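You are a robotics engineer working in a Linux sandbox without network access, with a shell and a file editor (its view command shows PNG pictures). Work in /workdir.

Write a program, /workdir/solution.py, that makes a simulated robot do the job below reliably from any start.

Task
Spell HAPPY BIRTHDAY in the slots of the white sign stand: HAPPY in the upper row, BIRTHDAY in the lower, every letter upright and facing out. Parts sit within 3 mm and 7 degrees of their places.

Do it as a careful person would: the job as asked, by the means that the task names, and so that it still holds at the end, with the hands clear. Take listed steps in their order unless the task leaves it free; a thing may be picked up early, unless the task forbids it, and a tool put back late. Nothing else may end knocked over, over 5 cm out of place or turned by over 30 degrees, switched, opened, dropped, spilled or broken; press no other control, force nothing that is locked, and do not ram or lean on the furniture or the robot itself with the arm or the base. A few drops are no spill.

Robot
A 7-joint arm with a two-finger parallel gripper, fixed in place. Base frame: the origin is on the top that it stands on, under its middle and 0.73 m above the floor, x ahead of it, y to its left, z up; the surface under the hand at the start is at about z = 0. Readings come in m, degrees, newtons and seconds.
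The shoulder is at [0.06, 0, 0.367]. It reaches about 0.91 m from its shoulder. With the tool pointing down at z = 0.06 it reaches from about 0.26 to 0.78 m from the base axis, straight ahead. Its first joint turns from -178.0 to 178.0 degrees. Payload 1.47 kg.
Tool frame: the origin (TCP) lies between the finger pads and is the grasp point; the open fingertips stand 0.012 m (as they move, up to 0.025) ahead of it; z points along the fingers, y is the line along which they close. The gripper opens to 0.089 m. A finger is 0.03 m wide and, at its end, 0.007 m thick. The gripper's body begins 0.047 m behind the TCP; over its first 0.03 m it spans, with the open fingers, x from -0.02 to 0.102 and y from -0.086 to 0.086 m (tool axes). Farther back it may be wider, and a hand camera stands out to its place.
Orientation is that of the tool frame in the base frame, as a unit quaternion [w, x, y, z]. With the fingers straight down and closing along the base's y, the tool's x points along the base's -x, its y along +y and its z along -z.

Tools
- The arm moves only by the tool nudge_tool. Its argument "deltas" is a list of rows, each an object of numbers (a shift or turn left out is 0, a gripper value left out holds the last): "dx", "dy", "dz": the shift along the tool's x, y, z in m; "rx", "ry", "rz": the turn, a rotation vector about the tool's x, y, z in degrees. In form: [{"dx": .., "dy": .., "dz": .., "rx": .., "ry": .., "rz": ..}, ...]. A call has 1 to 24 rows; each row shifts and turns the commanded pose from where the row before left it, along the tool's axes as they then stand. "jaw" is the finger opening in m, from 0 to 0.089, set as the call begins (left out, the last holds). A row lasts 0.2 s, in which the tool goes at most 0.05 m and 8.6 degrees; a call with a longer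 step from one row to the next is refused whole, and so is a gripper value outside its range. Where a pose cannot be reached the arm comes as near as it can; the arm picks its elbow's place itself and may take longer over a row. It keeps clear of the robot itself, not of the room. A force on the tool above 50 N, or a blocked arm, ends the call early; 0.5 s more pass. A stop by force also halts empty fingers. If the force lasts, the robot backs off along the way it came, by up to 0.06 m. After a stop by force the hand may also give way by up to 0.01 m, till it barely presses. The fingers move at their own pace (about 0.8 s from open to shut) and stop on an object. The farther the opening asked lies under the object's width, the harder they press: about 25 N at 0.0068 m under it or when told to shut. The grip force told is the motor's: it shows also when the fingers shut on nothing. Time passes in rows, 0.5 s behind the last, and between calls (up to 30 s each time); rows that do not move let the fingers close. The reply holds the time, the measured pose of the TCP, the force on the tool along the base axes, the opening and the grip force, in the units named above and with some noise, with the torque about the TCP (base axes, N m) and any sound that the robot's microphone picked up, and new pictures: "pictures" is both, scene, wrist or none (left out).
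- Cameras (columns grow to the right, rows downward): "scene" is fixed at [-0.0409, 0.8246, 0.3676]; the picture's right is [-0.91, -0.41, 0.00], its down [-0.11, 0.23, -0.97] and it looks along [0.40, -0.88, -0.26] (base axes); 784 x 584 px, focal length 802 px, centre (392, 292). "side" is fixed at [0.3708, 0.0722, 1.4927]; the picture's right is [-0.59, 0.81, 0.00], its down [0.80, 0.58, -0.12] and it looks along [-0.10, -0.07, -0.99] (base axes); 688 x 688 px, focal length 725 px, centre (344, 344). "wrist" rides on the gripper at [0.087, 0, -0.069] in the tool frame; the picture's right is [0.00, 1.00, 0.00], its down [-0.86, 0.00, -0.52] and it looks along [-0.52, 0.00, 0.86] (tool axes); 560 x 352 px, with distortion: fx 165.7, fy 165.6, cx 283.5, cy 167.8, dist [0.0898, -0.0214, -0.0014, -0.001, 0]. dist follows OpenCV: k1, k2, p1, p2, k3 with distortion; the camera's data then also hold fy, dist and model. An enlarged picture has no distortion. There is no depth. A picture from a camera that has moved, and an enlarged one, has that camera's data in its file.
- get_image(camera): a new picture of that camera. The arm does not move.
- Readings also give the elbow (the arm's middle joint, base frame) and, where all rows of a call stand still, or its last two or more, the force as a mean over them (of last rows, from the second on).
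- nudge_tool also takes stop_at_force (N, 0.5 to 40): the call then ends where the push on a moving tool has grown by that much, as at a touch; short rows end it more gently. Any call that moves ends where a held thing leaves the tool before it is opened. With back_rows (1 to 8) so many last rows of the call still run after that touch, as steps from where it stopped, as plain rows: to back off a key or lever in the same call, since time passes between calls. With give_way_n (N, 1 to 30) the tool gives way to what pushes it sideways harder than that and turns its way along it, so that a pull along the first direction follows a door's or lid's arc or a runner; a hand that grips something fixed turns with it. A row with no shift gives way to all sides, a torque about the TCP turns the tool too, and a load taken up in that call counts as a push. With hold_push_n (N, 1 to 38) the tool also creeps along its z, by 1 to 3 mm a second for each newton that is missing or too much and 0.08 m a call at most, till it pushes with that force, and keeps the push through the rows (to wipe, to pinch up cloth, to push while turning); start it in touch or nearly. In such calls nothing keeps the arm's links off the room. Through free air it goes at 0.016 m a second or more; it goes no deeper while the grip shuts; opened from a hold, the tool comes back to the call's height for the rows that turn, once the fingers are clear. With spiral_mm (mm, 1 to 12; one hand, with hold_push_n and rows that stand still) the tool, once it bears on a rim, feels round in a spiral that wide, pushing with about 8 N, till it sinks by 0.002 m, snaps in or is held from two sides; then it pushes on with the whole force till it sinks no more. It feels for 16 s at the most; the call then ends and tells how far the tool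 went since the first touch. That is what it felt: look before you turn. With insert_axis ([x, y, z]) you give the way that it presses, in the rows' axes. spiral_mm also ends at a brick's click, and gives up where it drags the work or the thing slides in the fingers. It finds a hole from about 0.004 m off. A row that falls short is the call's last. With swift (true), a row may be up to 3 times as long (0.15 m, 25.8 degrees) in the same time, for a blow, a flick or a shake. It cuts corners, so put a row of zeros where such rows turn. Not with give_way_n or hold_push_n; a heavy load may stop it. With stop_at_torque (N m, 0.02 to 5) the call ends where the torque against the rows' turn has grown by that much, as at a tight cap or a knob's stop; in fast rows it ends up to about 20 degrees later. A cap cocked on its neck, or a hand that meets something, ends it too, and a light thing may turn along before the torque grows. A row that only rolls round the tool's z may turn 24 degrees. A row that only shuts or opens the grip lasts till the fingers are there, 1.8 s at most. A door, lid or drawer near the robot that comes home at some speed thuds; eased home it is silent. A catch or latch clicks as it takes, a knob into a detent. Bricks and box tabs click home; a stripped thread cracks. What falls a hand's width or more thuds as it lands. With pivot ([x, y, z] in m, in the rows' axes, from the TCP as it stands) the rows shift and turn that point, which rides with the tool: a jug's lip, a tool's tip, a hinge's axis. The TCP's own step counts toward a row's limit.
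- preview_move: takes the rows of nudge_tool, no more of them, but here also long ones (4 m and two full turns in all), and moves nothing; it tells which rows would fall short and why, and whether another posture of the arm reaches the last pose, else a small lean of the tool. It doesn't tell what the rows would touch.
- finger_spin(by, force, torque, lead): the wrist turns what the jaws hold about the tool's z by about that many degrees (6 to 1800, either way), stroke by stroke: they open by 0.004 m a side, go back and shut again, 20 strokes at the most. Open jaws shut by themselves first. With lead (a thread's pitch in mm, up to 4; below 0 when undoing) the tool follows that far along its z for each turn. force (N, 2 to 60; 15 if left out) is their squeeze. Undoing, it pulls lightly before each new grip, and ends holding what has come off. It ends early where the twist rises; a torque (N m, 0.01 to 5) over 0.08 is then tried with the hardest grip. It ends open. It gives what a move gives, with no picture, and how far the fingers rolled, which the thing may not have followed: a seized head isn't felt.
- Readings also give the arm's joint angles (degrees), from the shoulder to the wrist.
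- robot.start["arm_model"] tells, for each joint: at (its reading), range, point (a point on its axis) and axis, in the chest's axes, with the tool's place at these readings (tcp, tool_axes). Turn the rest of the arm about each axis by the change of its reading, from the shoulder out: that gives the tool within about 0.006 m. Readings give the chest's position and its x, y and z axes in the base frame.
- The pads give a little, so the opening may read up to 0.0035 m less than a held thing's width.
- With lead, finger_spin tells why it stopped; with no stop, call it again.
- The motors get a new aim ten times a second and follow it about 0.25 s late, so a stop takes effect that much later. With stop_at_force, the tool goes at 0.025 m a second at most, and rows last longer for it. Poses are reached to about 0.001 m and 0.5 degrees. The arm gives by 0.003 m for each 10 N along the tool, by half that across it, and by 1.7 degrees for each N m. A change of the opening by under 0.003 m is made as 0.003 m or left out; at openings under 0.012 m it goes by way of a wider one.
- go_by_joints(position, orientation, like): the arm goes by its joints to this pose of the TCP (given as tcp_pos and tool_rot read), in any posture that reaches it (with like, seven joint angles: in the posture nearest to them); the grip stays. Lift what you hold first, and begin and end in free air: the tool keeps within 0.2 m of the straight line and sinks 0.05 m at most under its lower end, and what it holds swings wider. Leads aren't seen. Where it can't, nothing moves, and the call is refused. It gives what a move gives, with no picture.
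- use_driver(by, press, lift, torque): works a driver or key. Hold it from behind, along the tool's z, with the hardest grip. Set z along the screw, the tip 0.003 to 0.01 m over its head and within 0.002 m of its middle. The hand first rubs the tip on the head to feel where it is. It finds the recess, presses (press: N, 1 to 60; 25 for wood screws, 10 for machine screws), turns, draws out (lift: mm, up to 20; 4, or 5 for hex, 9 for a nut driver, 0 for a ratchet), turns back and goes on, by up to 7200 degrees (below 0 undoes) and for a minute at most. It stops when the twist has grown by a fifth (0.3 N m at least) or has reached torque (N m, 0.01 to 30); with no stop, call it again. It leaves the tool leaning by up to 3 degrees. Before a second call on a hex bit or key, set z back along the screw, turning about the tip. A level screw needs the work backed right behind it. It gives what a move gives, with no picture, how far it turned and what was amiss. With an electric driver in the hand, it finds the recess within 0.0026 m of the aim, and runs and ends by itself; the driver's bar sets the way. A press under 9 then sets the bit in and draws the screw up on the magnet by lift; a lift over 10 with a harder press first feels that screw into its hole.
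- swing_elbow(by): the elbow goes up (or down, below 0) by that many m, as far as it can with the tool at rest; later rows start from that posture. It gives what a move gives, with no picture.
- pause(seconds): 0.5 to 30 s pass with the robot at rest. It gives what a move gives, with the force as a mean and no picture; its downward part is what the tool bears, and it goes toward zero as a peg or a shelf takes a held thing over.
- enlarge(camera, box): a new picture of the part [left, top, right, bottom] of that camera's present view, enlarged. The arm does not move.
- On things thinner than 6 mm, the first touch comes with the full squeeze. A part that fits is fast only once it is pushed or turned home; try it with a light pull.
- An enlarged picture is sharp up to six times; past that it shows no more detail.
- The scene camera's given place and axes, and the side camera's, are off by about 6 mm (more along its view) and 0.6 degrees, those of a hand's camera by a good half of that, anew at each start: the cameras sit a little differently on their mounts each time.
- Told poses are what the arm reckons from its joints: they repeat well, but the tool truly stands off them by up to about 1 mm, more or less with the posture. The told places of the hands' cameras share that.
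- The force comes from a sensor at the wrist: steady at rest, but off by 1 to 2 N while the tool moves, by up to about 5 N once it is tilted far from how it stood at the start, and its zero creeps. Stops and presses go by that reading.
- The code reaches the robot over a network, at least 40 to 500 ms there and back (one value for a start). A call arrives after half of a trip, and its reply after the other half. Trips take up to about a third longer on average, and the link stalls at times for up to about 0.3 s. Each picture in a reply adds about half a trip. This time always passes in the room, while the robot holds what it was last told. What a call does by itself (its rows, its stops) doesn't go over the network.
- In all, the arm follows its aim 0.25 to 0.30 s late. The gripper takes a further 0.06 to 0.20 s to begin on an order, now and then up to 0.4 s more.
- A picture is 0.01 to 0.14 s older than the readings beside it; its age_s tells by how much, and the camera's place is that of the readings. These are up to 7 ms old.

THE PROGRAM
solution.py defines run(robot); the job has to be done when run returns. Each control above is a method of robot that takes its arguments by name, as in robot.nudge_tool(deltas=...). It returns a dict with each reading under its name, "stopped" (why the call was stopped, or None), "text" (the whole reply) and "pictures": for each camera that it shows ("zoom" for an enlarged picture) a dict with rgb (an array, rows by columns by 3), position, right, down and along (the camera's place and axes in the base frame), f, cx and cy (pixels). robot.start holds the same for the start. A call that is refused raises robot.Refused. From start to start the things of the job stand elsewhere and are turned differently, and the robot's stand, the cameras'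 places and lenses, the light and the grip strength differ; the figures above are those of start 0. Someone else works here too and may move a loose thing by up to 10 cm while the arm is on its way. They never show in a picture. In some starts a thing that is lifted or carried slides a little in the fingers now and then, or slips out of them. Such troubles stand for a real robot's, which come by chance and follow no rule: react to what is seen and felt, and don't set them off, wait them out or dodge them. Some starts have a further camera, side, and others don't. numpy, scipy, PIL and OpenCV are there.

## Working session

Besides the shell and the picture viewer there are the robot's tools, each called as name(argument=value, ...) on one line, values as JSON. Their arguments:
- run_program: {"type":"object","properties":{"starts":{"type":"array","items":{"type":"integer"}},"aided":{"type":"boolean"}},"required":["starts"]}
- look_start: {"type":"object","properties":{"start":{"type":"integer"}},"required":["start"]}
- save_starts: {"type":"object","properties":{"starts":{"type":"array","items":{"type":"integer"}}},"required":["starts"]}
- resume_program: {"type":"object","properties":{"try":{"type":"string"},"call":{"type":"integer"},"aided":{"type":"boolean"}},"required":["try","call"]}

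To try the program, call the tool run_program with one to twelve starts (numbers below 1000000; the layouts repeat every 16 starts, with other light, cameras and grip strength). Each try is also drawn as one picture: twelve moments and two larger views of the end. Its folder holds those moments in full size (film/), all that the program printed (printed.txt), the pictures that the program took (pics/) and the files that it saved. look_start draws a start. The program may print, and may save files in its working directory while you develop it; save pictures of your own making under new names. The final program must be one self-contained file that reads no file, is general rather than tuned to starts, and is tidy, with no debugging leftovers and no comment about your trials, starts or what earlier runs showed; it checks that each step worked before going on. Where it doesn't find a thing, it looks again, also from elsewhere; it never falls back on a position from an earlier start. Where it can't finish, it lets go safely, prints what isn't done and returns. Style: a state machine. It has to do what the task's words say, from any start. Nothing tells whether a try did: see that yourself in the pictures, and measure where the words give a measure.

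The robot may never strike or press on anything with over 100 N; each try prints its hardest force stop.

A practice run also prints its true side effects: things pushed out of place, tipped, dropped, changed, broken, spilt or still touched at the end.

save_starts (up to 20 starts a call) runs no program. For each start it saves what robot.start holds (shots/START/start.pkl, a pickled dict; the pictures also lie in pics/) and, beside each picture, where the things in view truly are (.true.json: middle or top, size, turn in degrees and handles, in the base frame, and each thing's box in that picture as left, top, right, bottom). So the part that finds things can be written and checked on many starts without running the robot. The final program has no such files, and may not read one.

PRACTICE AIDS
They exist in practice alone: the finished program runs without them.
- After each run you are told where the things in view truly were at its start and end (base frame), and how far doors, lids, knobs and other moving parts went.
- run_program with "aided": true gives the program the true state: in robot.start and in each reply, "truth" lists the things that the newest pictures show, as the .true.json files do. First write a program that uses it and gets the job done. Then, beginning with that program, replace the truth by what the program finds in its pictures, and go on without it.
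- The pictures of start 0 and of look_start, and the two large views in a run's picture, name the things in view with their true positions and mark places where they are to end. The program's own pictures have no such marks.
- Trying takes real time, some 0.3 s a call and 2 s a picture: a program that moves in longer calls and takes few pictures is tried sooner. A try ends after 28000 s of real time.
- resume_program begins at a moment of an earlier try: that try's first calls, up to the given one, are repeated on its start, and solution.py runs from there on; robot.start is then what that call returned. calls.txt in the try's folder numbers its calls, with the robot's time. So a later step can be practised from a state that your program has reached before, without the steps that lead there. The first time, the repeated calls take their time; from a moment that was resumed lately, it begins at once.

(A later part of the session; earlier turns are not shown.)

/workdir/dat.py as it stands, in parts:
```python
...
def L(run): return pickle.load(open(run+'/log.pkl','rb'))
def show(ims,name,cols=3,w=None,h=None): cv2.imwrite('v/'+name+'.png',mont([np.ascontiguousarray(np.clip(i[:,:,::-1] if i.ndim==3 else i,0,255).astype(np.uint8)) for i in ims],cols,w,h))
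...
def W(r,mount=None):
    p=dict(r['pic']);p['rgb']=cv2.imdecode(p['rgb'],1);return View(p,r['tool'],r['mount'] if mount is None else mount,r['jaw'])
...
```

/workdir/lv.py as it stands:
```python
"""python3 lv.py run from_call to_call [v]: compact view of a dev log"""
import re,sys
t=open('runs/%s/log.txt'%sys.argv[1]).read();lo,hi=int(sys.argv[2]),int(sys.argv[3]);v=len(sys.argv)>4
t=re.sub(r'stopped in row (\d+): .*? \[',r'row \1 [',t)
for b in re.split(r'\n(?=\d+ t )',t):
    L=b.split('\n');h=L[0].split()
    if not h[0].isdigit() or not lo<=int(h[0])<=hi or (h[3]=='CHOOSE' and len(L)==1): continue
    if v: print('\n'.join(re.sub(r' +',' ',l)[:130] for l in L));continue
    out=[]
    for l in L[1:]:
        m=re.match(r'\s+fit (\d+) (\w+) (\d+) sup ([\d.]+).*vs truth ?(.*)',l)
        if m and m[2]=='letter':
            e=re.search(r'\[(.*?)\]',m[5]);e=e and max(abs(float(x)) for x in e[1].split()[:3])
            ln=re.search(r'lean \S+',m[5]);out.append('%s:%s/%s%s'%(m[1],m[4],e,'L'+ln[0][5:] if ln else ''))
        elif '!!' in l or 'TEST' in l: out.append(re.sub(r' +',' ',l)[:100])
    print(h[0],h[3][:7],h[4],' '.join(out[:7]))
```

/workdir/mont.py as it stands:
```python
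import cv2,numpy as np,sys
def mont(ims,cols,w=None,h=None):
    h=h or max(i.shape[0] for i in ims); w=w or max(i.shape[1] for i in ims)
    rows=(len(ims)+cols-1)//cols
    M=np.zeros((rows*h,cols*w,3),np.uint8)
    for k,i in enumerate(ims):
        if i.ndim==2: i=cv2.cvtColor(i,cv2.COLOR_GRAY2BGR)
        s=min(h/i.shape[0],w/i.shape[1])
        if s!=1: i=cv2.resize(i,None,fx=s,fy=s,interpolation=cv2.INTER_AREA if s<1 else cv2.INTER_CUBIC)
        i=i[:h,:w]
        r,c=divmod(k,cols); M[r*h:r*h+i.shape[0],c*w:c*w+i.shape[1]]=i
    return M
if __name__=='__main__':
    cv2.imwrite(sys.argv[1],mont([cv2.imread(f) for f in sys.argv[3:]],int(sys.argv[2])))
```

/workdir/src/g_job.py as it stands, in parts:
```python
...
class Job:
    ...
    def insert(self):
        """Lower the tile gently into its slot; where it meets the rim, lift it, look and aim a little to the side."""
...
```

View /workdir/v/m.png

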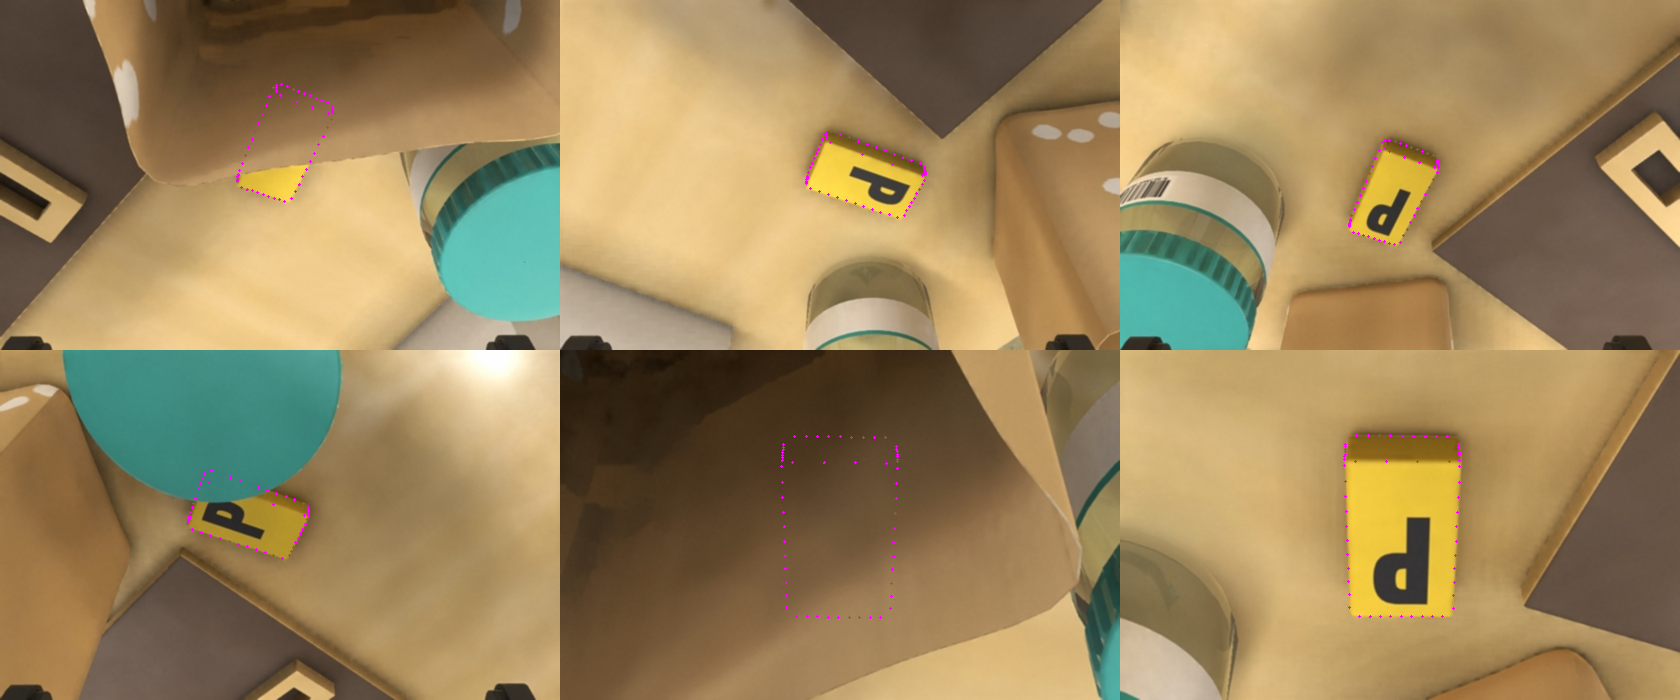

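```bash
cd /workdir && python3 lv.py 026_start12 860 1700 | cut -c1-150 | awk '!/EXAMINE/ || ++n<24' | head -60; echo; python3 lv.py 026_start3 0 1700 | cut -c1-150 | awk '/SEARCH/{n=0} !/EXAMINE/ || ++n<3' | grep -v -E "CARRY [0-9]+ $|BACK_OF" | head -150
```

```text
863 EXAMINE 11 305:0.41/184.2
871 EXAMINE 11 
871 SEARCH 11 
900 EXAMINE 11 322:0.89/0.6L0/180 324:0.70/0.7L0/180
912 EXAMINE 11 328:0.24/93.6
920 EXAMINE 11 332:0.46/146.9 334:0.34/120.4L91/30
932 EXAMINE 11 338:0.80/1.1L30/30 340:0.82/1.1L31/30
953 EXAMINE 11 344:0.39/208.0
961 EXAMINE 11 
961 SEARCH 11 
990 EXAMINE 11 361:0.87/0.7L0/180 363:0.68/0.7L0/180
1002 EXAMINE 11 367:0.56/61.0L90/30 369:0.50/60.9L90/30
1014 EXAMINE 11 373:0.50/146.5 375:0.38/118.6L90/30
1026 EXAMINE 11 379:0.79/1.4L29/30 381:0.82/1.3L30/30
1047 EXAMINE 11 385:0.41/207.5
1055 EXAMINE 11 
1055 SEARCH 11 
1084 EXAMINE 11 402:0.87/0.6L0/180 404:0.64/0.4L1/180
1096 EXAMINE 11 408:0.54/61.2L90/30 410:0.50/61.1L90/30
1108 EXAMINE 11 414:0.48/122.5 416:0.31/120.3
1120 EXAMINE 11 420:0.82/1.1L29/30 422:0.86/1.1L31/30
1141 EXAMINE 11 426:0.38/184.2
1149 EXAMINE 11 
1149 SEARCH 11 
1178 EXAMINE 11 443:0.88/0.6L0/180 445:0.68/0.6L0/180
1190 EXAMINE 11 449:0.25/40.9L54/30
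1198 EXAMINE 11 453:0.37/151.9
1235 SEARCH 11 
1329 SEARCH 11 
1419 SEARCH 11 
1509 PICK 12 583:0.77/0.8 583:0.85/1.2 1517 TEST DROP 12 [ 0.25 -0.36 0.19]
1517 BACK_OF 12 
1517 SEARCH 12 
1558 PICK 12 603:1.00/0.3L90/90
1564 PUT_DOW 12 604:0.88/1.2L90/90 605:0.88/2.3L90/90
1584 PICK 12 612:0.95/1.1L90/90
1590 PUT_DOW 12 613:0.93/0.3L90/90 614:1.00/1.2
1615 PICK 12 621:0.95/1.0
1621 CARRY 12 
1623 INSERT 12 622:0.92/1.0 624:0.87/1.0
1635 CHECK 12 626:0.72/0.5 626:0.72/0.5
1637 INSPECT 12 630:0.92/1.3 630:0.89/1.2 630:0.93/0.5 630:0.94/1.1 630:0.94/0.8 630:0.86/0.5 630:0.90/1.1
1646 FINISH 12 

0 SURVEY None 
27 TAKE_ST None 16:0.90/1.4 16:0.90/2.2 16:0.82/0.8 16:0.85/0.8 16:0.82/0.9 16:0.87/1.5 16:0.90/0.7
43 PICK 0 21:0.98/0.6 51 TEST DROP 0 [ 0.26 -0.09 0.19]
51 SEARCH 0 
80 EXAMINE 0 38:0.83/0.7L90/90 40:0.80/0.6L90/90
96 PICK 0 41:0.97/1.5L90/90
105 PUT_DOW 0 42:0.85/0.4L90/90 42:0.96/1.9L90/90 43:0.85/1.9L90/90 43:0.85/1.1L90/90 43:0.85/1.3L90/90
118 EXAMINE 0 47:0.83/1.1L90/90 49:0.84/1.0L90/90
130 PICK 0 50:0.98/0.7L90/90
137 PUT_DOW 0 51:1.00/0.8L90/90 52:0.95/0.7
159 PICK 0 59:1.00/1.0
170 INSERT 0 60:1.00/1.2 62:1.00/0.8 64:1.00/1.0
187 CHECK 0 66:0.98/1.8
189 PICK 1 67:0.96/0.7
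200 INSERT 1 68:1.00/0.5
207 CHECK 1 70:0.97/1.4
209 PICK 2 71:0.98/1.1
217 INSERT 2 72:1.00/0.7 74:0.92/2.1 76:1.00/0.9 78:1.00/1.2 80:0.92/2.0 82:1.00/1.8 84:1.00/1.3
274 CHECK 2 94:0.94/1.4
276 PICK 3 95:0.94/0.9 282 TEST MOVE stand 3 [36.4 45.6 0. 0. 0. 0.1]
284 INSERT 3 96:1.00/1.1  !! 286 insert 3 Setback the slot of the T is not where it was thought to be [ 0.31 -0.19 0.13]
287 PUT_DOW 3 98:1.00/0.4 99:1.00/1.2
295 REVIEW 3 
335 PICK 3 119:0.98/1.1
343 INSERT 3 120:1.00/0.6
350 CHECK 3 122:0.95/1.4
352 PICK 4 123:1.00/1.3 360 TEST DROP 4 [0.33 0.08 0.19]
360 SEARCH 4 
389 EXAMINE 4 140:0.89/0.8L105/106 142:0.88/0.8L105/106
401 PICK 4 143:0.94/0.8L105/106
407 PUT_DOW 4 144:1.00/0.6L107/106 145:1.00/2.0L90/89
415 EXAMINE 4 149:0.90/1.4L90/90 151:0.85/1.5L90/90
427 PICK 4 152:1.00/1.6L89/90
434 PUT_DOW 4 153:1.00/1.3L90/91 154:1.00/1.1
454 PICK 4 161:0.93/1.2
462 INSERT 4 162:0.96/1.7
469 CHECK 4 164:1.00/1.4
471 PICK 5 165:0.89/0.7 477 TEST MOVE stand 5 [ 86.9 -17.4 0. 0. 0. 10.6]
479 INSERT 5 166:0.96/0.9  !! 481 insert 5 Setback the slot of the D is not where it was thought to be [ 0.26 -0.32 0.13]
482 PUT_DOW 5 168:1.00/0.9 169:0.96/1.3
490 REVIEW 5 
530 PICK 5 189:0.95/0.8
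538 INSERT 5 190:1.00/1.6
545 CHECK 5 192:1.00/0.9
547 PICK 6 193:1.00/1.4
563 INSERT 6 194:1.00/0.4 196:1.00/0.3 198:1.00/0.8
580 CHECK 6 200:1.00/1.5
582 CHOOSE 6 582 TEST MOVE board 7 [ -9.2 27.5 0. 0. 0. -10.2]
582 PICK 7 201:0.15/20.3 201:0.38/13.9
586 SEARCH 7 
614 EXAMINE 7 218:0.86/0.8 220:0.84/0.8
626 PICK 7 221:0.87/1.5
634 INSERT 7 222:1.00/1.8
641 CHECK 7 224:0.91/2.7
643 PICK 8 225:0.94/1.1 651 TEST DROP 8 [ 0.33 -0.11 0.19]
651 SEARCH 8 
679 EXAMINE 8 242:0.29/13.3
687 EXAMINE 8 246:0.69/1.1L89/90 248:0.73/1.3L90/90
703 PICK 8 
703 MAKE_RO 8 
703 PICK 2 249:0.97/0.7
709 PUT_DOW 2 250:0.46/2.1 250:0.38/11.8 250:0.56/11.1 251:0.56/14.5L1/31 251:0.80/3.0L3/31 251:0.80/2.8L4/31
730 PICK 8 
730 MAKE_RO 8 
730 PICK 0 258:1.00/1.5
738 PUT_DOW 0 259:1.00/1.9 260:1.00/1.2
760 PICK 8 267:1.00/1.2L90/90
766 PUT_DOW 8 268:1.00/0.4L90/90 269:0.96/1.1L90/90
786 PICK 0 276:1.00/0.5L90/90
793 PUT_DOW 0 277:0.90/0.4L90/90 278:0.90/1.2L90/90
813 PICK 0 285:1.00/1.4L90/90
821 PUT_DOW 0 286:1.00/1.2L90/90 287:1.00/2.7
842 PICK 0 294:1.00/0.5L90/90  !! 846 pick 0 Blocked the fingers cannot get down to the tile [0.43 0.2 0.06]
847 PICK 2 295:0.91/0.6
855 INSERT 2 296:1.00/1.5
862 CHECK 2 298:0.91/1.4
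876 PICK 0 305:0.95/1.8L90/90  !! 880 pick 0 Blocked the fingers cannot get down to the tile [0.43 0.2 0.06]
893 PICK 0 312:0.96/1.1L89/90
899 PUT_DOW 0 313:0.98/1.4L90/91 314:1.00/1.1L90/91
918 PICK 0 321:0.93/0.8L143/143  !! 922 pick 0 Blocked the fingers cannot get down to the tile [0.46 0.22 0.07]
935 PICK 0 328:1.00/2.0L131/130
941 PUT_DOW 0 329:1.00/1.1L130/130 330:1.00/1.2L89/89
964 PICK 0 337:1.00/1.4L90/90
971 PUT_DOW 0 338:1.00/0.6L90/90 339:1.00/0.8
978 PICK 8 340:1.00/1.1L90/90
986 PUT_DOW 8 341:1.00/2.2L90/90 342:1.00/0.7
1007 SEARCH 8 
1035 EXAMINE 8 363:0.28/42.1
1043 EXAMINE 8 367:0.23/41.7
1075 SEARCH 8 
1104 EXAMINE 8 396:0.22/43.6
1112 EXAMINE 8 400:0.22/36.6
1145 SEARCH 8 
1174 EXAMINE 8 429:0.25/36.0
1182 EXAMINE 8 433:0.22/33.2
1215 SEARCH 8 
1244 EXAMINE 8 462:0.30/33.0
1252 EXAMINE 8 466:0.23/33.9
1284 SEARCH 8 
1313 EXAMINE 8 495:0.19/38.4
1321 EXAMINE 8 499:0.26/35.5
1354 SEARCH 8 
1383 EXAMINE 8 528:0.22/37.9
1391 EXAMINE 8 532:0.27/34.8
1424 SEARCH 8 
1453 EXAMINE 8 561:0.18/46.3
1461 EXAMINE 8 565:0.30/34.1
1493 PICK 9 578:0.96/0.9 1502 TEST DROP 9 [ 0.34 -0.37 0.19]
1502 SEARCH 9 
1531 EXAMINE 9 595:0.93/0.7L90/90 597:0.92/0.6L90/90
1543 PICK 9 598:1.00/0.7L90/90
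1549 PUT_DOW 9 599:1.00/1.2L90/90  !! 1553 put_down 9 Dropped the tile has slipped out of the fingers [0.44 0.23 0.1 ]
1554 EXAMINE 9 603:0.33/14.5L90/90
1562 SEARCH 9 
1590 EXAMINE 9 620:0.77/0.8L90/90 622:0.82/0.8L90/90
1602 PICK 9 623:1.00/1.5L91/90
1609 PUT_DOW 9 624:1.00/1.7L90/90 625:1.00/1.6L90/89
1620 EXAMINE 9 629:0.96/0.5L70/111 631:0.94/0.7L70/111
1632 PICK 9 632:1.00/1.3L110/111  !! 1637 pick 9 Blocked the fingers cannot get down to the tile [0.45 0.2 0.06]
1638 CHOOSE 9 1638 TEST MOVE board 10 [29.9 11. 0. 0. 0. 14.8]
1638 PICK 10 633:0.21/16.7 633:0.66/11.7
1643 SEARCH 10 
1671 EXAMINE 10 650:0.81/1.1 652:0.87/1.1
1683 PICK 10 653:1.00/1.0
1691 INSERT 10 654:1.00/1.5 656:1.00/1.1
```

```bash
cd /workdir && python3 lv.py 026_start3 700 850 v | grep -v "^[0-9]* t .* CHOOSE" | cut -c1-125 | head -90; cat > lp.py <<'E'
"""python3 lp.py run idx...: show logged pictures in v/m.png"""
import sys;sys.path.insert(0,'.')
from dat import *
log=L('runs/'+sys.argv[1]);ims=[]
for k in sys.argv[2:]:
    r=log[int(k)];im=np.clip(W(r).image,0,255).astype(np.uint8).copy();cv2.putText(im,'%s %s %s n%d'%(k,r['tag'],r['place'],r['n']),(5,22),0,.7,(0,255,255),2);ims.append(im)
show(ims,'m',cols=4,w=420,h=263)
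E
python3 lp.py 026_start3 245 249 250 251 255 260 264 269 273 276 278 282 285 287 291 294
```

```text
703 t 1464.5 PICK 8 [-42. -16. 2. 164. 11. 38. 38.]
703 t 1464.5 MAKE_ROOM 8 [-42. -16. 2. 164. 11. 38. 38.]
703 t 1464.5 PICK 2 [-42. -16. 2. 164. 11. 38. 38.]
 fit 249 letter 1 sup 0.97 moved [-0. 0.5 0.5 -0.1 2. 0.7] vs truth [ 0.3 0.7 0.5 -0.1 2. -0.1] 0
709 t 1506.2 PUT_DOWN 2 [-45. -25. 4. 164. 16. 52. 36.]
 fit 250 letter 1 sup 0.46 moved [ 0.7 -2.4 -0.1 -0.7 1.6 -0.3] vs truth [ 0.7 -2.1 0.6 -0.8 1.4 0.1] 2
 fit 250 letter 1 sup 0.38 moved [11.8 -1.7 4.8 -1.3 4.4 -0.1] vs truth [11.8 -1.2 5.6 -1.5 4.2 0.3] 2
 fit 250 letter 1 sup 0.56 moved [ 29.8 0. 11.3 -0.3 -32.7 -0. ] vs truth [ -5.2 1.2 11.1 -0.3 -32.9 0.4] 2
 fit 251 letter 1 sup 0.56 moved [ 0.4 -0. 2. -0.1 -0.7 0. ] vs truth [ 0.2 1.1 14.5] lean 1/31
 fit 251 letter 1 sup 0.80 moved [-3.7 0.1 -9.5 -0.4 2.6 -0.1] vs truth [ 2.2 -2.4 3. ] lean 3/31
 fit 251 letter 1 sup 0.80 moved [-4.1 0.1 -9.7 -0.3 3.8 -0. ] vs truth [ 2.4 -2.8 2.7] lean 4/31
 714 nudge_tool None [0.4457, 0.2094, 0.0835] F [-0.3, 0.0, -0.2] T [-0.01, -0.01, 0.03] 0.012
 715 nudge_tool row 5 [0.4457, 0.2094, 0.082] F [-0.3, 0.2, 0.0] T [-0.03, -0.06, 0.04] 0.012
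717 t 1521.8 EXAMINE 2 [ 43. 19. 6. 124. -51. 68. -38.]
 fit 255 letter 4 sup 0.82 moved [ 0. 0. 0.2 0.1 -0.7 -0.6] vs truth [-0.5 -1.1 -0.1 -0.2 0. -0.2] 0
 fit 257 letter 6 sup 0.87 moved [ 0.1 -0.1 -0. -0. 0.1 0.4] vs truth [-0.3 -1.2 -0.1 -0.2 0.1 0.2] 0
730 t 1546.9 PICK 8 [ 27. 26. -2. 109. 0. 52. -8.]
730 t 1546.9 MAKE_ROOM 8 [ 27. 26. -2. 109. 0. 52. -8.]
730 t 1546.9 PICK 0 [ 27. 26. -2. 109. 0. 52. -8.]
 fit 258 letter 1 sup 1.00 moved [-0.4 0.7 0.6 -0.4 1.8 -0.3] vs truth [-0.1 1.5 0.6 -0.4 1.8 -1.1] 0
738 t 1599.5 PUT_DOWN 0 [-90. 16. 87. 140. 155. -42. -75.]
 fit 259 letter 1 sup 1.00 moved [-0.3 0.3 -0.9 -0. -1.5 0. ] vs truth [ 0.8 1.9 -0.2 -0.3 -1.4 0.1] 2
 fit 260 letter 1 sup 1.00 moved [ 0.9 0. 0.6 0.1 1.2 -0. ] vs truth [ 0.5 1.2 -0.1 0.2 1.4 -0.3] 0
 746 nudge_tool row 5 [0.4443, 0.2183, 0.0809] F [-0.7, -0.3, 1.9] T [-0.03, -0.06, 0.02] 0.012
748 t 1619.0 EXAMINE 0 [ 36. 6. -7. 134. 3. 39. 117.]
 fit 264 letter 4 sup 0.82 moved [ 0.2 -0.2 -0.1 -0.2 0.2 1.8] vs truth [ 0.5 -0.2 -0.3] lean 89/90
 fit 266 letter 6 sup 0.72 moved [ 0.1 0. -0.1 0.3 0.4 1. ] vs truth [ 0.6 -0.1 -0.3] lean 90/90
760 t 1643.1 PICK 8 [ 31. 13. 5. 131. -10. 42. -38.]
 fit 267 letter 1 sup 1.00 moved [-0.2 -0.2 0.2 -0.2 -0.2 0.1] vs truth [ 1.2 -0.7 -0.8] lean 90/90
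766 t 1663.2 PUT_DOWN 8 [-19. -24. -0. 163. -7. 55. -17.]
 fit 268 letter 1 sup 1.00 moved [ 0.5 0.6 0. -0.2 -0.1 -1. ] vs truth [ 0.2 -0.2 0.4] lean 90/90
 fit 269 letter 1 sup 0.96 moved [-0.1 -0.1 -0. -0.1 0. 0.3] vs truth [ 0.1 -1.1 -0.1] lean 90/90
 771 nudge_tool None [0.3161, -0.4111, 0.0451] F [-0.4, 0.0, 0.2] T [-0.02, -0.05, 0.02] 0.052
 772 nudge_tool row 13 [0.3161, -0.4109, 0.0376] F [-0.8, 0.4, 0.9] T [-0.03, -0.06, 0.0] 0.052
774 t 1681.1 EXAMINE 8 [-53. 20. 0. 114. -16. 57. -43.]
 fit 273 letter 4 sup 0.91 moved [-0.3 0.2 -0. -0.7 -0. 0.6] vs truth [-0.1 -1. -0.5] lean 90/90
 fit 275 letter 6 sup 0.89 moved [-0.3 0.1 -0. 0.2 -0.3 -0. ] vs truth [-0.2 -1.1 -0.2] lean 90/90
786 t 1704.7 PICK 0 [-65. 32. 3. 100. 3. 55. 26.]
 fit 276 letter 1 sup 1.00 moved [-0.1 0.8 0.3 0.3 -0.1 1.9] vs truth [ 0.4 -0.4 0.5] lean 90/90
793 t 1727.6 PUT_DOWN 0 [ 25. -8. 0. 151. 0. 38. -147.]
 fit 277 letter 1 sup 0.90 moved [ 0.4 -1.2 0.2 0.2 0.2 -1.3] vs truth [-0.2 -0.3 0.4] lean 90/90
 fit 278 letter 1 sup 0.90 moved [-0.5 0.4 0. -0.4 -0.2 0.9] vs truth [ 1.2 -0.4 -0. ] lean 90/90
 798 nudge_tool None [0.4343, -0.4117, 0.0403] F [-0.5, 0.0, 0.3] T [-0.01, -0.06, 0.01] 0.052
 799 nudge_tool row 12 [0.4341, -0.4116, 0.0342] F [-0.6, 0.1, 0.4] T [-0.04, -0.08, 0.01] 0.052
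801 t 1746.8 EXAMINE 0 [-44. 26. -3. 106. 1. 49. -48.]
 fit 282 letter 4 sup 0.80 moved [-0.2 -0.2 0.3 1. -0.2 0.6] vs truth [ 0.6 -0.8 -0.2] lean 90/90
 fit 284 letter 6 sup 0.71 moved [ 0.2 0.3 -0.1 -0.5 0. -0. ] vs truth [ 0.8 -0.7 0. ] lean 90/90
813 t 1767.9 PICK 0 [ -43. 19. 3. 124. -13. 32. -119.]
 fit 285 letter 1 sup 1.00 moved [-0.3 0.3 -0.8 -0.1 -0.3 -0.3] vs truth [ 1.1 -1.4 0.3] lean 90/90
821 t 1792.7 PUT_DOWN 0 [ -46. 22. 16. 129. -103. 54. 144.]
 fit 286 letter 1 sup 1.00 moved [-0.1 0.1 0.2 -0. -0.4 -0. ] vs truth [ 0.3 -1.2 0.1] lean 90/90
 fit 287 letter 1 sup 1.00 moved [-0. -2.5 -1.4 -1.7 0.2 0. ] vs truth [ 0.5 -2.7 -1.3 -1.9 -0.2 -0.1] 0
 828 nudge_tool row 5 [0.4332, 0.2308, 0.0846] F [-0.3, 0.4, 0.9] T [-0.07, -0.06, 0.02] 0.028
830 t 1807.4 EXAMINE 0 [ 36. 12. 7. 128. -38. 54. -50.]
 fit 291 letter 4 sup 0.91 moved [-0.1 -0.3 0.2 -2. 0.8 -8.2] vs truth [ 1.1 0.6 -0.1] lean 90/90
 fit 293 letter 6 sup 0.86 moved [-0.1 -0.4 0. -0.5 0.4 -0. ] vs truth [ 1. 0.5 -0.5] lean 89/90
842 t 1828.4 PICK 0 [ 38. 9. 3. 136. -13. 38. -58.]
 fit 294 letter 1 sup 1.00 moved [ 0.6 0.6 -0.1 -0.5 -0.4 -1.4] vs truth [0.5 0.2 0.1] lean 90/90
 846 nudge_tool row 6 [0.4281, 0.1959, 0.0576] F [-0.5, -0.6, 1.6] T [0.0, -0.09, 0.0] 0.062
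 !! 846 pick 0 Blocked the fingers cannot get down to the tile [0.43 0.2 0.06]
846 t 1844.4 BACK_OFF 0 [ -5. 29. 28. 137. -41. 20. -141.]
847 t 1846.7 PICK 2 [ -24. 5. 52. 138. -8. 39. -166.]
 fit 295 letter 1 sup 0.91 moved [-1.7 -0.5 0.4 -0.2 0.2 2.7] vs truth [-0.1 -0.6 0.3 -0.4 0.3 -0.1] 0
```

View /workdir/v/m.png

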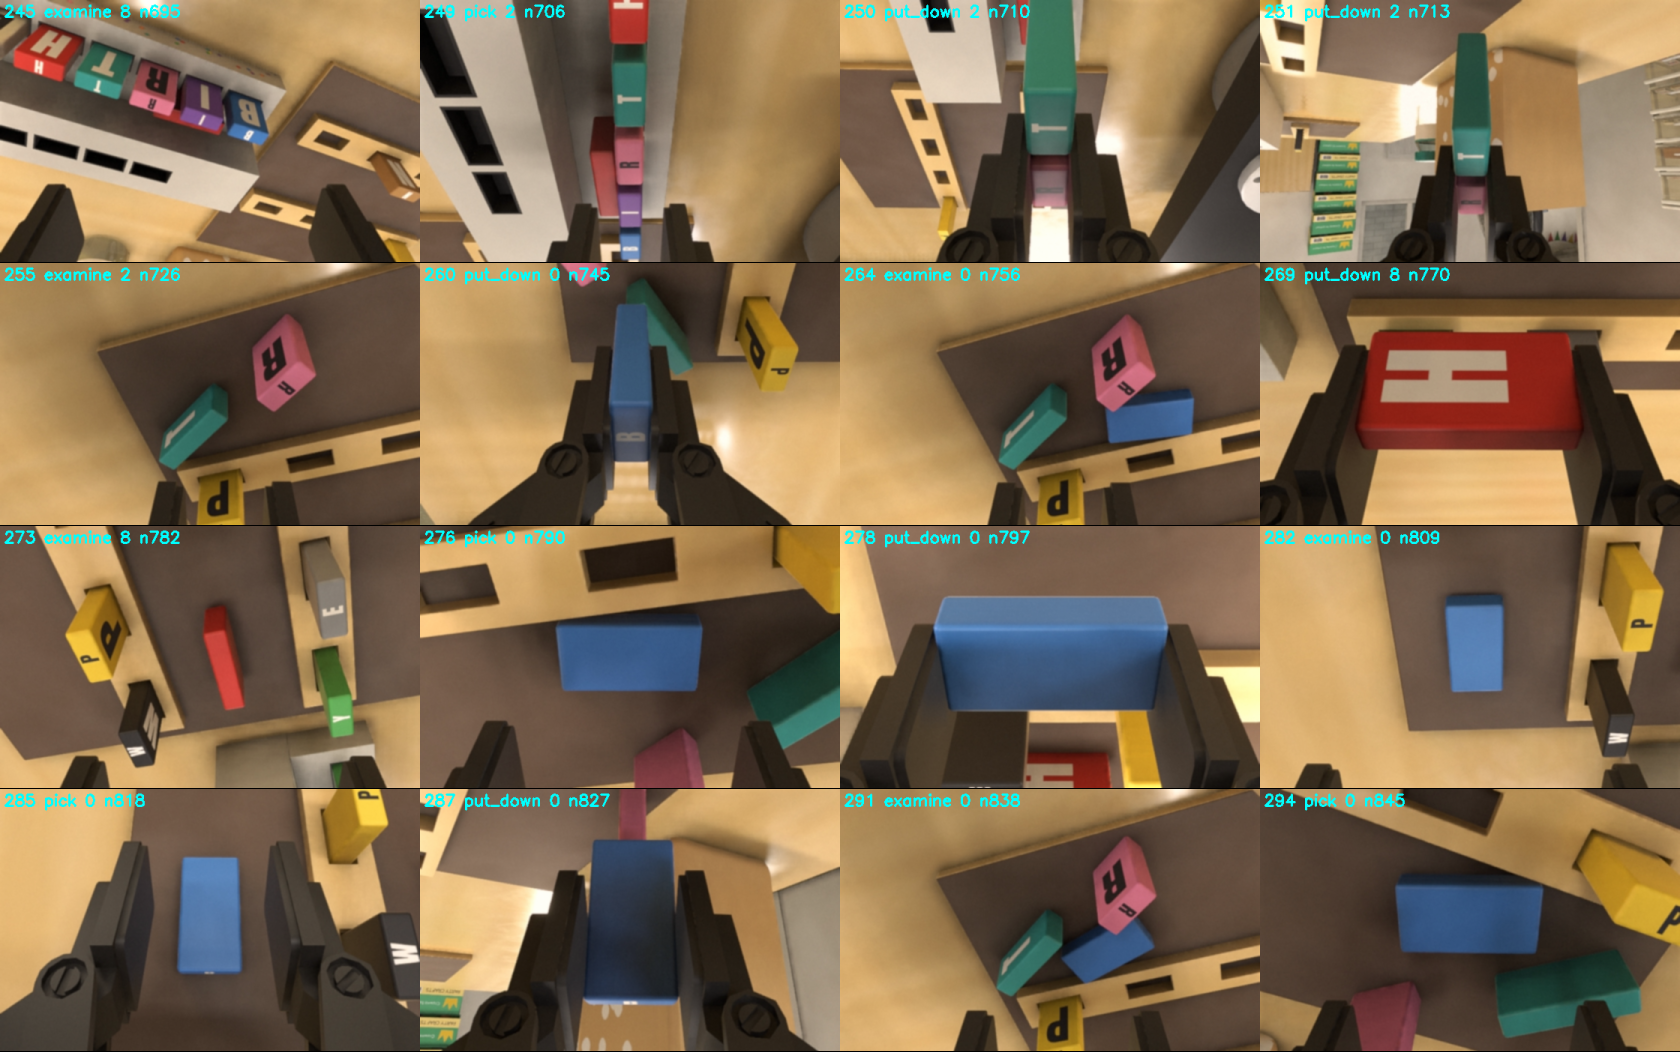

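```bash
cd /workdir && python3 lv.py 026_start3 965 1075 v | grep -v "^[0-9]* t .* CHOOSE" | cut -c1-125 | head -40; python3 lv.py 026_start3 1700 2300 | cut -c1-150 | awk '/SEARCH/{n=0} !/EXAMINE/ || ++n<3' | grep -v -E "CARRY [0-9]+ $|BACK_OF" | head -60; python3 lp.py 026_start3 339 340 341 342 343 344 345 346 349 360 361 362 363 364 365 366
```

```text
971 t 2122.9 PUT_DOWN 0 [ 42. 23. -1. 115. -34. 76. 148.]
 fit 338 letter 1 sup 1.00 moved [-0.1 0.9 0.1 -0.1 -0.1 -0. ] vs truth [ 0.6 -0.4 0.2] lean 90/90
 fit 339 letter 1 sup 1.00 moved [-0.1 -0.4 -0. -0.4 -0.5 0.2] vs truth [ 0.4 -0.1 -0.8 -0.4 -0.5 0.5] 0
 976 nudge_tool row 5 [0.4446, 0.2317, 0.0848] F [-0.1, 0.6, -0.3] T [-0.1, 0.0, 0.02] 0.028
978 t 2136.6 PICK 8 [ 48. 31. -2. 102. -29. 83. -31.]
 fit 340 letter 1 sup 1.00 moved [-0.7 -0.2 -0.1 -0.3 -0.1 0.2] vs truth [-0. -1.1 0.5] lean 90/90
986 t 2162.4 PUT_DOWN 8 [-34. 23. 4. 139. 79. -39. -27.]
 fit 341 letter 1 sup 1.00 moved [-1.3 -0.3 -0.7 -0. 0.1 0. ] vs truth [ 1.4 -1.6 2.2] lean 90/90
 fit 342 letter 1 sup 1.00 moved [ 2.8 0. 0.2 -0. -0.5 -0. ] vs truth [ 0.4 0.7 -0.2 0.2 -0.4 0. ] 0
 997 nudge_tool row 3 [0.4455, 0.2361, 0.1007] F [0.0, 0.5, -0.2] T [-0.07, 0.02, 0.01] 0.012
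999 t 2181.7 EXAMINE 8 [ 48. 32. -2. 102. -29. 83. -31.]
 fit 346 letter 4 sup 0.26 moved [-0.4 -2.5 3.1 -4.2 2. 1.8] vs truth [ -3.1 -6. -25.8 -5.7 5.9 -22. ] 0
1007 t 2195.1 EXAMINE 8 [ 19. 18. 4. 122. 5. 47. 36.]
1007 t 2195.1 SEARCH 8 [ 19. 18. 4. 122. 5. 47. 36.]
 fit 359 sign 4 sup 0.97 moved [0.9 1.4 0. 0. 0. 1.2] vs truth [0.4 0.4 0. 0. 0. 0.2] 0
1035 t 2245.8 EXAMINE 8 [-36. -20. 2. 158. 1. 42. 145.]
 fit 363 letter 4 sup 0.28 moved [-0.5 1. -4.1 2.1 1.7 1.6] vs truth [ 1.3 4. -42.1 3.3 -1.9 -14.5] 0
1043 t 2272.8 EXAMINE 8 [ 19. 16. 4. 123. 6. 47. 35.]
 fit 367 letter 4 sup 0.23 moved [ 0. -0.7 1. 0.3 1.1 -2.7] vs truth [ -3. 11.6 -41.7 34.1 8.4 1.3] 0
1051 t 2289.3 EXAMINE 8 [ 25. 18. 4. 121. 5. 48. 36.]
 fit 371 letter 4 sup 0.18 moved [-1.4 -1.2 -1.2 1.4 2.5 -2.1] vs truth [ 3. 14.5 -38.4 31. -1.2 -7.2] 0
1059 t 2305.7 EXAMINE 8 [ 19. 17. 5. 122. 5. 47. 36.]
 fit 375 letter 4 sup 0.23 moved [ 3.4 -0.2 -5.1 0.3 -7.4 4.6] vs truth [ 3. -1.2 -48.7 3.7 -8.8 -9.5] 0
1067 t 2322.1 EXAMINE 8 [ 15. 21. 2. 117. 5. 49. 36.]
 fit 379 letter 4 sup 0.20 moved [-1.3 -0.3 2.3 2.2 2.8 6.1] vs truth [ 4.6 -9.2 -45.7 5.4 17.9 -8.7] 0
1075 t 2338.5 EXAMINE 8 [ 30. 23. 2. 114. 6. 50. 36.]
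1075 t 2338.5 SEARCH 8 [ 30. 23. 2. 114. 6. 50. 36.]
 fit 392 sign 4 sup 0.98 moved [0.8 1.2 0. 0. 0. 1.2] vs truth [0.3 0.2 0. 0. 0. 0.2] 0
1703 CHECK 10 658:1.00/1.1
1705 PICK 11 659:0.97/1.0
1713 INSERT 11 660:1.00/1.3
1720 CHECK 11 662:1.00/1.1
1722 PICK 12 663:0.77/1.0 663:0.85/0.9
1730 INSERT 12 664:1.00/1.7 666:1.00/0.5
1742 CHECK 12 668:0.89/2.2
1744 EXAMINE 9 672:0.92/1.7L90/90 674:0.87/1.6L90/90
1756 PICK 9 675:1.00/1.3L90/90
1762 PUT_DOW 9 676:0.95/0.4L90/90 677:0.88/1.7L90/90
1771 EXAMINE 9 681:0.88/1.0L90/90 683:0.86/1.0L90/90
1783 PICK 9 684:0.93/0.9L90/90
1789 PUT_DOW 9 685:0.81/0.9L91/90 685:0.88/1.1L95/90 686:0.98/0.8L86/85
1809 PICK 9 693:0.98/0.7L62/62
1815 PUT_DOW 9 694:1.00/0.9L62/62 695:1.00/1.0
1836 PICK 9 702:1.00/0.7L91/90
1842 PUT_DOW 9 703:0.98/1.3L89/89 704:0.95/1.7
1862 PICK 9 711:0.93/2.3L90/90
1868 PUT_DOW 9 712:1.00/0.7L90/91 713:1.00/2.7
1889 PICK 9 720:1.00/0.4L89/90
1896 PUT_DOW 9 721:1.00/0.8L89/90 722:1.00/0.7
1912 INSPECT 9 730:0.93/1.2 730:0.89/1.0 730:0.90/1.5 730:0.88/1.3 730:0.90/1.5 730:0.91/0.4 730:0.41/32.4
1932 SEARCH 3 
1960 EXAMINE 3 751:0.21/47.4
1972 EXAMINE 3 755:0.84/1.2L90/90 757:0.86/1.3L90/90
1984 PICK 3 758:1.00/1.5L89/90
1991 PUT_DOW 3 759:1.00/0.8L90/90 760:1.00/1.1
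2013 PICK 3 767:0.94/0.8L90/90
2020 PUT_DOW 3 768:0.97/0.3L91/89 769:0.97/1.1
2042 PICK 3 776:1.00/1.5L89/90
2049 PUT_DOW 3 777:1.00/1.0L89/90 778:1.00/0.8
2068 PICK 3 785:1.00/0.9L89/90
2075 PUT_DOW 3 786:1.00/1.2L89/91 787:1.00/0.4
2094 PICK 3 794:0.98/0.6L90/90
2101 PUT_DOW 3 795:1.00/0.8L89/90 796:1.00/1.4
2130 PICK 3 803:1.00/1.8L89/90
2137 PUT_DOW 3 804:1.00/1.4L90/90 805:1.00/0.2
2156 PICK 3 812:0.97/1.5L109/107
2163 PUT_DOW 3 813:1.00/0.9L104/105 814:1.00/2.1
2184 PICK 3 821:1.00/0.9L90/90
2191 PUT_DOW 3 822:1.00/1.0L89/90 823:1.00/0.8
2212 PICK 3 830:1.00/1.3L89/90
2219 PUT_DOW 3 831:1.00/0.7L89/91 832:1.00/1.2
2229 INSPECT 3 836:0.91/1.1 836:0.91/1.0 836:0.91/1.8 836:0.89/1.2 836:0.86/1.7 836:0.91/0.3 836:0.89/0.6
2237 FINISH 3 
```

View /workdir/v/m.png

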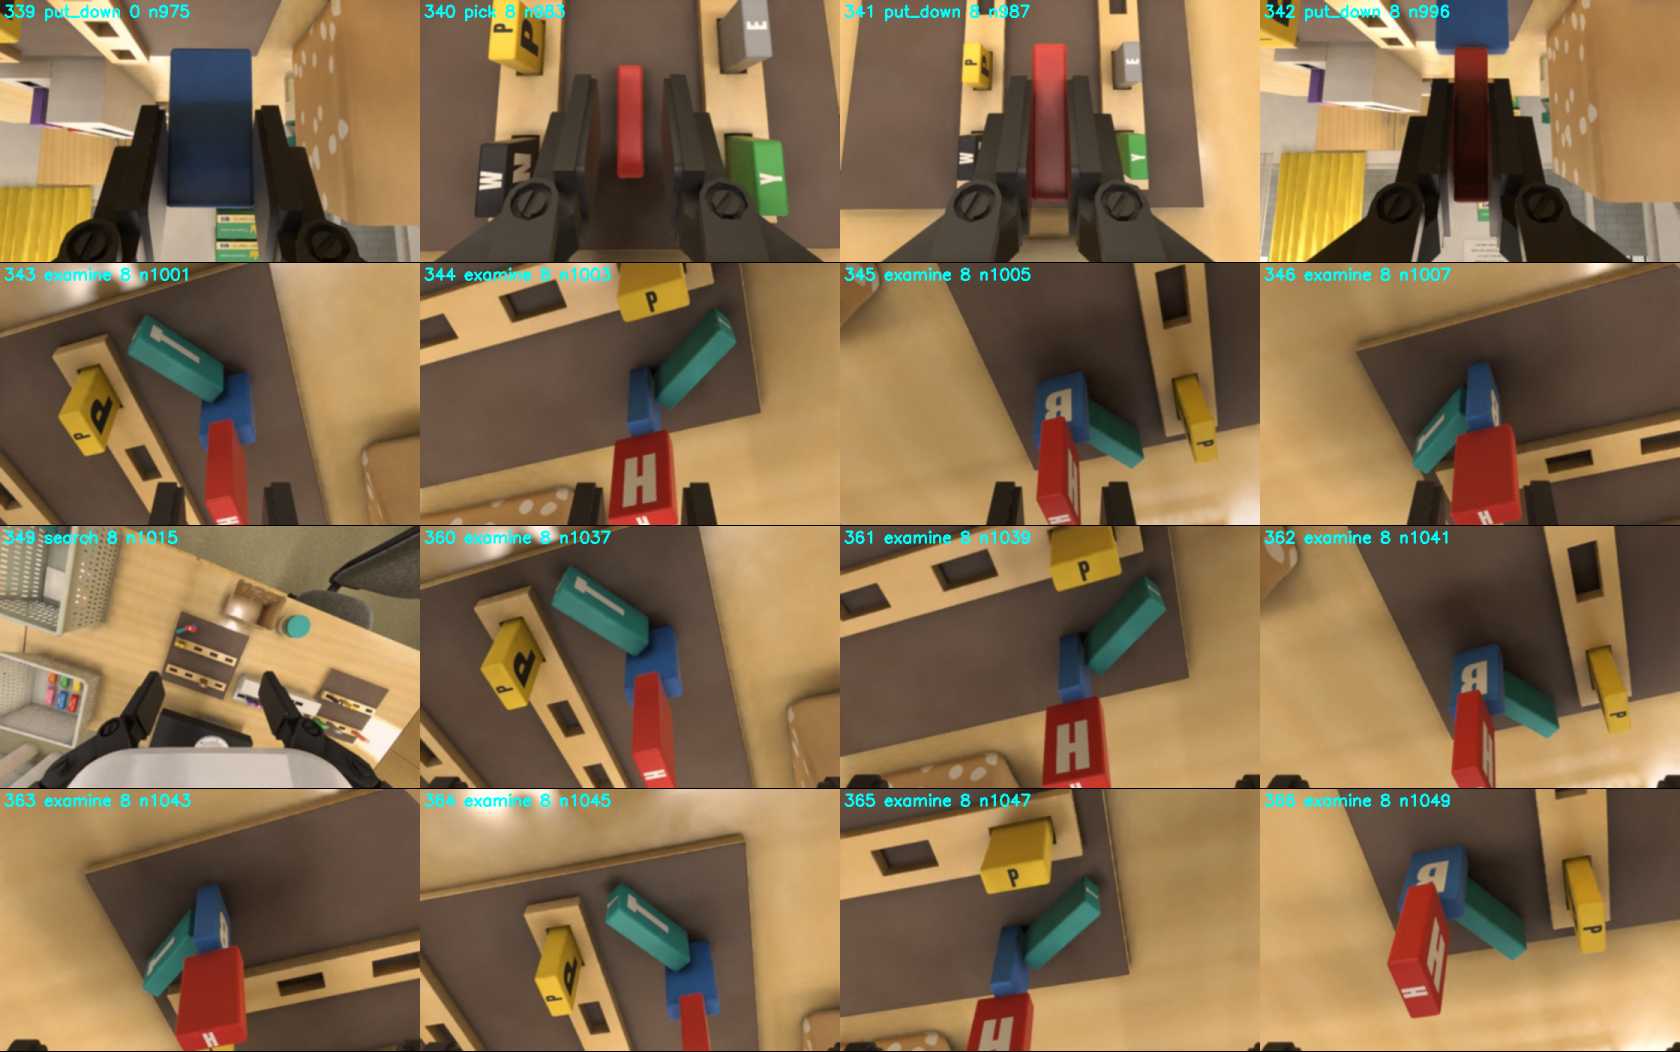

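```bash
cd /workdir && python3 lv.py 026_start8 300 1830 | cut -c1-150 | awk '/SEARCH/{n=0} !/EXAMINE/ || ++n<3' | grep -v -E "CARRY [0-9]+ $|BACK_OF|CHECK" | head -110
```

```text
307 PICK 5 115:0.89/2.1 315 TEST DROP 5 [0.17 0.23 0.19]
315 SEARCH 5 
345 EXAMINE 5 132:0.33/15.3
357 EXAMINE 5 136:0.56/3.3L90/90 138:0.46/5.0L89/90
369 PICK 5 139:0.52/4.6L91/90  !! 375 pick 5 Setback the D was not gripped [0.12 0.24 0.04]
388 SEARCH 5 
418 EXAMINE 5 160:0.24/49.5
430 EXAMINE 5 164:0.21/50.1
466 SEARCH 5 
496 EXAMINE 5 193:0.33/17.3
508 EXAMINE 5 197:0.18/24.5
548 SEARCH 5 
578 EXAMINE 5 226:0.35/27.2
590 EXAMINE 5 230:0.22/49.2
626 SEARCH 5 
657 EXAMINE 5 259:0.22/33.1
669 EXAMINE 5 263:0.63/1.8L86/90 265:0.56/1.1L88/90
681 PICK 6 266:0.98/1.3
689 INSERT 6 267:1.00/1.2
698 PICK 7 270:0.85/1.2 706 TEST DROP 7 [0.27 0.42 0.19]
706 SEARCH 7 
736 EXAMINE 7 287:0.78/0.8L90/90 289:0.82/0.7L90/90
748 PICK 7 290:1.00/0.4L90/90
754 PUT_DOW 7 291:0.85/1.2L90/90 291:0.96/2.8L90/90 292:0.92/3.0L90/90
762 EXAMINE 7 296:0.97/0.5L90/90 298:0.95/0.5L90/90
775 PICK 7 299:0.93/1.1L91/90
781 PUT_DOW 7 300:0.93/1.2L89/89 301:0.95/1.1
805 PICK 7 308:1.00/1.2
812 PUT_DOW 7 309:1.00/1.3 310:1.00/1.1
836 PICK 7 317:1.00/1.0
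843 PUT_DOW 7 318:1.00/0.7 319:1.00/1.3
867 PICK 7 326:1.00/1.2
874 PUT_DOW 7 327:1.00/1.6 328:1.00/1.3
900 PICK 7 335:1.00/0.8
906 PUT_DOW 7 336:1.00/0.3 337:1.00/0.9
918 PICK 5 
918 MAKE_RO 5  !! 918 make_room 5 Setback there is no room to grip the D [ 0.47 -0.1 0.19]
933 PICK 7 344:1.00/0.5
940 PUT_DOW 7 345:1.00/1.5 346:0.97/1.1
961 PICK 7 353:1.00/0.9
968 PUT_DOW 7 354:1.00/1.4 355:1.00/1.0
993 PICK 7 362:1.00/1.1
999 PUT_DOW 7 363:1.00/1.4 364:1.00/1.7
1026 PICK 7 371:1.00/1.1
1033 PUT_DOW 7 372:1.00/0.8 373:1.00/0.8
1057 PICK 7 380:1.00/1.1
1063 PUT_DOW 7 381:0.79/0.8 381:0.95/1.2 382:1.00/1.2
1075 PICK 8 383:0.96/0.4
1083 INSERT 8 384:1.00/1.1
1092 PICK 9 387:1.00/0.4 1098 TEST MOVE stand 9 [-19.4 0.1 0. 0. 0. -13.5]
1100 INSERT 9 388:1.00/1.2  !! 1102 insert 9 Setback the slot of the A is not where it was thought to be [0.25 0.32 0.18]
1103 PUT_DOW 9 390:1.00/1.4 391:1.00/1.8
1110 REVIEW 9 
1148 SEARCH 9 
1177 EXAMINE 9 425:0.17/48.6
1185 EXAMINE 9 429:0.27/37.6
1218 SEARCH 9 
1247 EXAMINE 9 458:0.20/47.6
1256 EXAMINE 9 462:0.24/43.5
1289 SEARCH 9 
1318 EXAMINE 9 491:0.25/47.9
1326 EXAMINE 9 495:0.22/46.1
1359 SEARCH 9 
1388 EXAMINE 9 524:0.20/50.1
1396 EXAMINE 9 528:0.15/50.1
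1429 SEARCH 9 
1458 EXAMINE 9 557:0.14/54.7
1466 EXAMINE 9 561:0.24/34.9
1499 SEARCH 9 
1528 EXAMINE 9 590:0.19/42.0
1536 EXAMINE 9 594:0.25/45.8
1569 SEARCH 9 
1598 EXAMINE 9 623:0.17/43.3
1606 EXAMINE 9 627:0.22/45.0
1639 PICK 10 640:1.00/1.5 1647 TEST DROP 10 [0.29 0.26 0.19]
1647 SEARCH 10 
1677 EXAMINE 10 657:0.90/0.6L90/90 659:0.88/0.8L91/90
1689 PICK 10 660:0.91/1.0L90/90
1696 PUT_DOW 10 661:0.95/0.5L91/90  !! 1701 put_down 10 Blocked the way down is blocked [ 0.47 -0.09 0.12]
1703 PUT_DOW 10 662:0.26/131.4 662:0.25/45.0 662:0.44/28.9  !! 1708 put_down 10 Blocked the way down is blocked [ 0.46 -0.13 0.12]
1710 PUT_DOW 10 663:0.26/130.6 663:0.26/130.4 663:0.44/32.7  !! 1713 put_down 10 Blocked the way down is blocked [ 0.47 -0.13 0.12]
1715 PUT_DOW 10 664:0.32/131.5 664:0.48/35.9 664:0.51/33.8  !! 1718 put_down 10 Blocked the way down is blocked [ 0.49 -0.14 0.11]
1720 PUT_DOW 10 665:0.61/138.4 665:0.52/138.2 665:0.52/119.0  !! 1726 put_down 10 Blocked the way down is blocked [ 0.49 -0.08 0.11]
1728 PUT_DOW 10 666:0.32/135.4 666:0.45/135.4 666:0.49/30.3 667:0.47/47.9 667:0.38/45.1 667:0.33/33.7
1736 PICK 11 668:1.00/1.1
1747 INSERT 11 669:1.00/1.4
1756 PICK 12 672:1.00/1.0 1764 TEST DROP 12 [0.33 0.04 0.19]
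1764 SEARCH 12 
1794 EXAMINE 12 689:0.80/0.7L90/90 691:0.69/1.0L90/90
1806 PICK 12 692:1.00/0.9L90/90
1812 PUT_DOW 12 693:0.93/1.0L90/90  !! 1817 put_down 12 Dropped the tile has slipped out of the fingers [ 0.47 -0.09 0.09]
1818 EXAMINE 12 697:0.60/51.9 699:0.59/51.1
```

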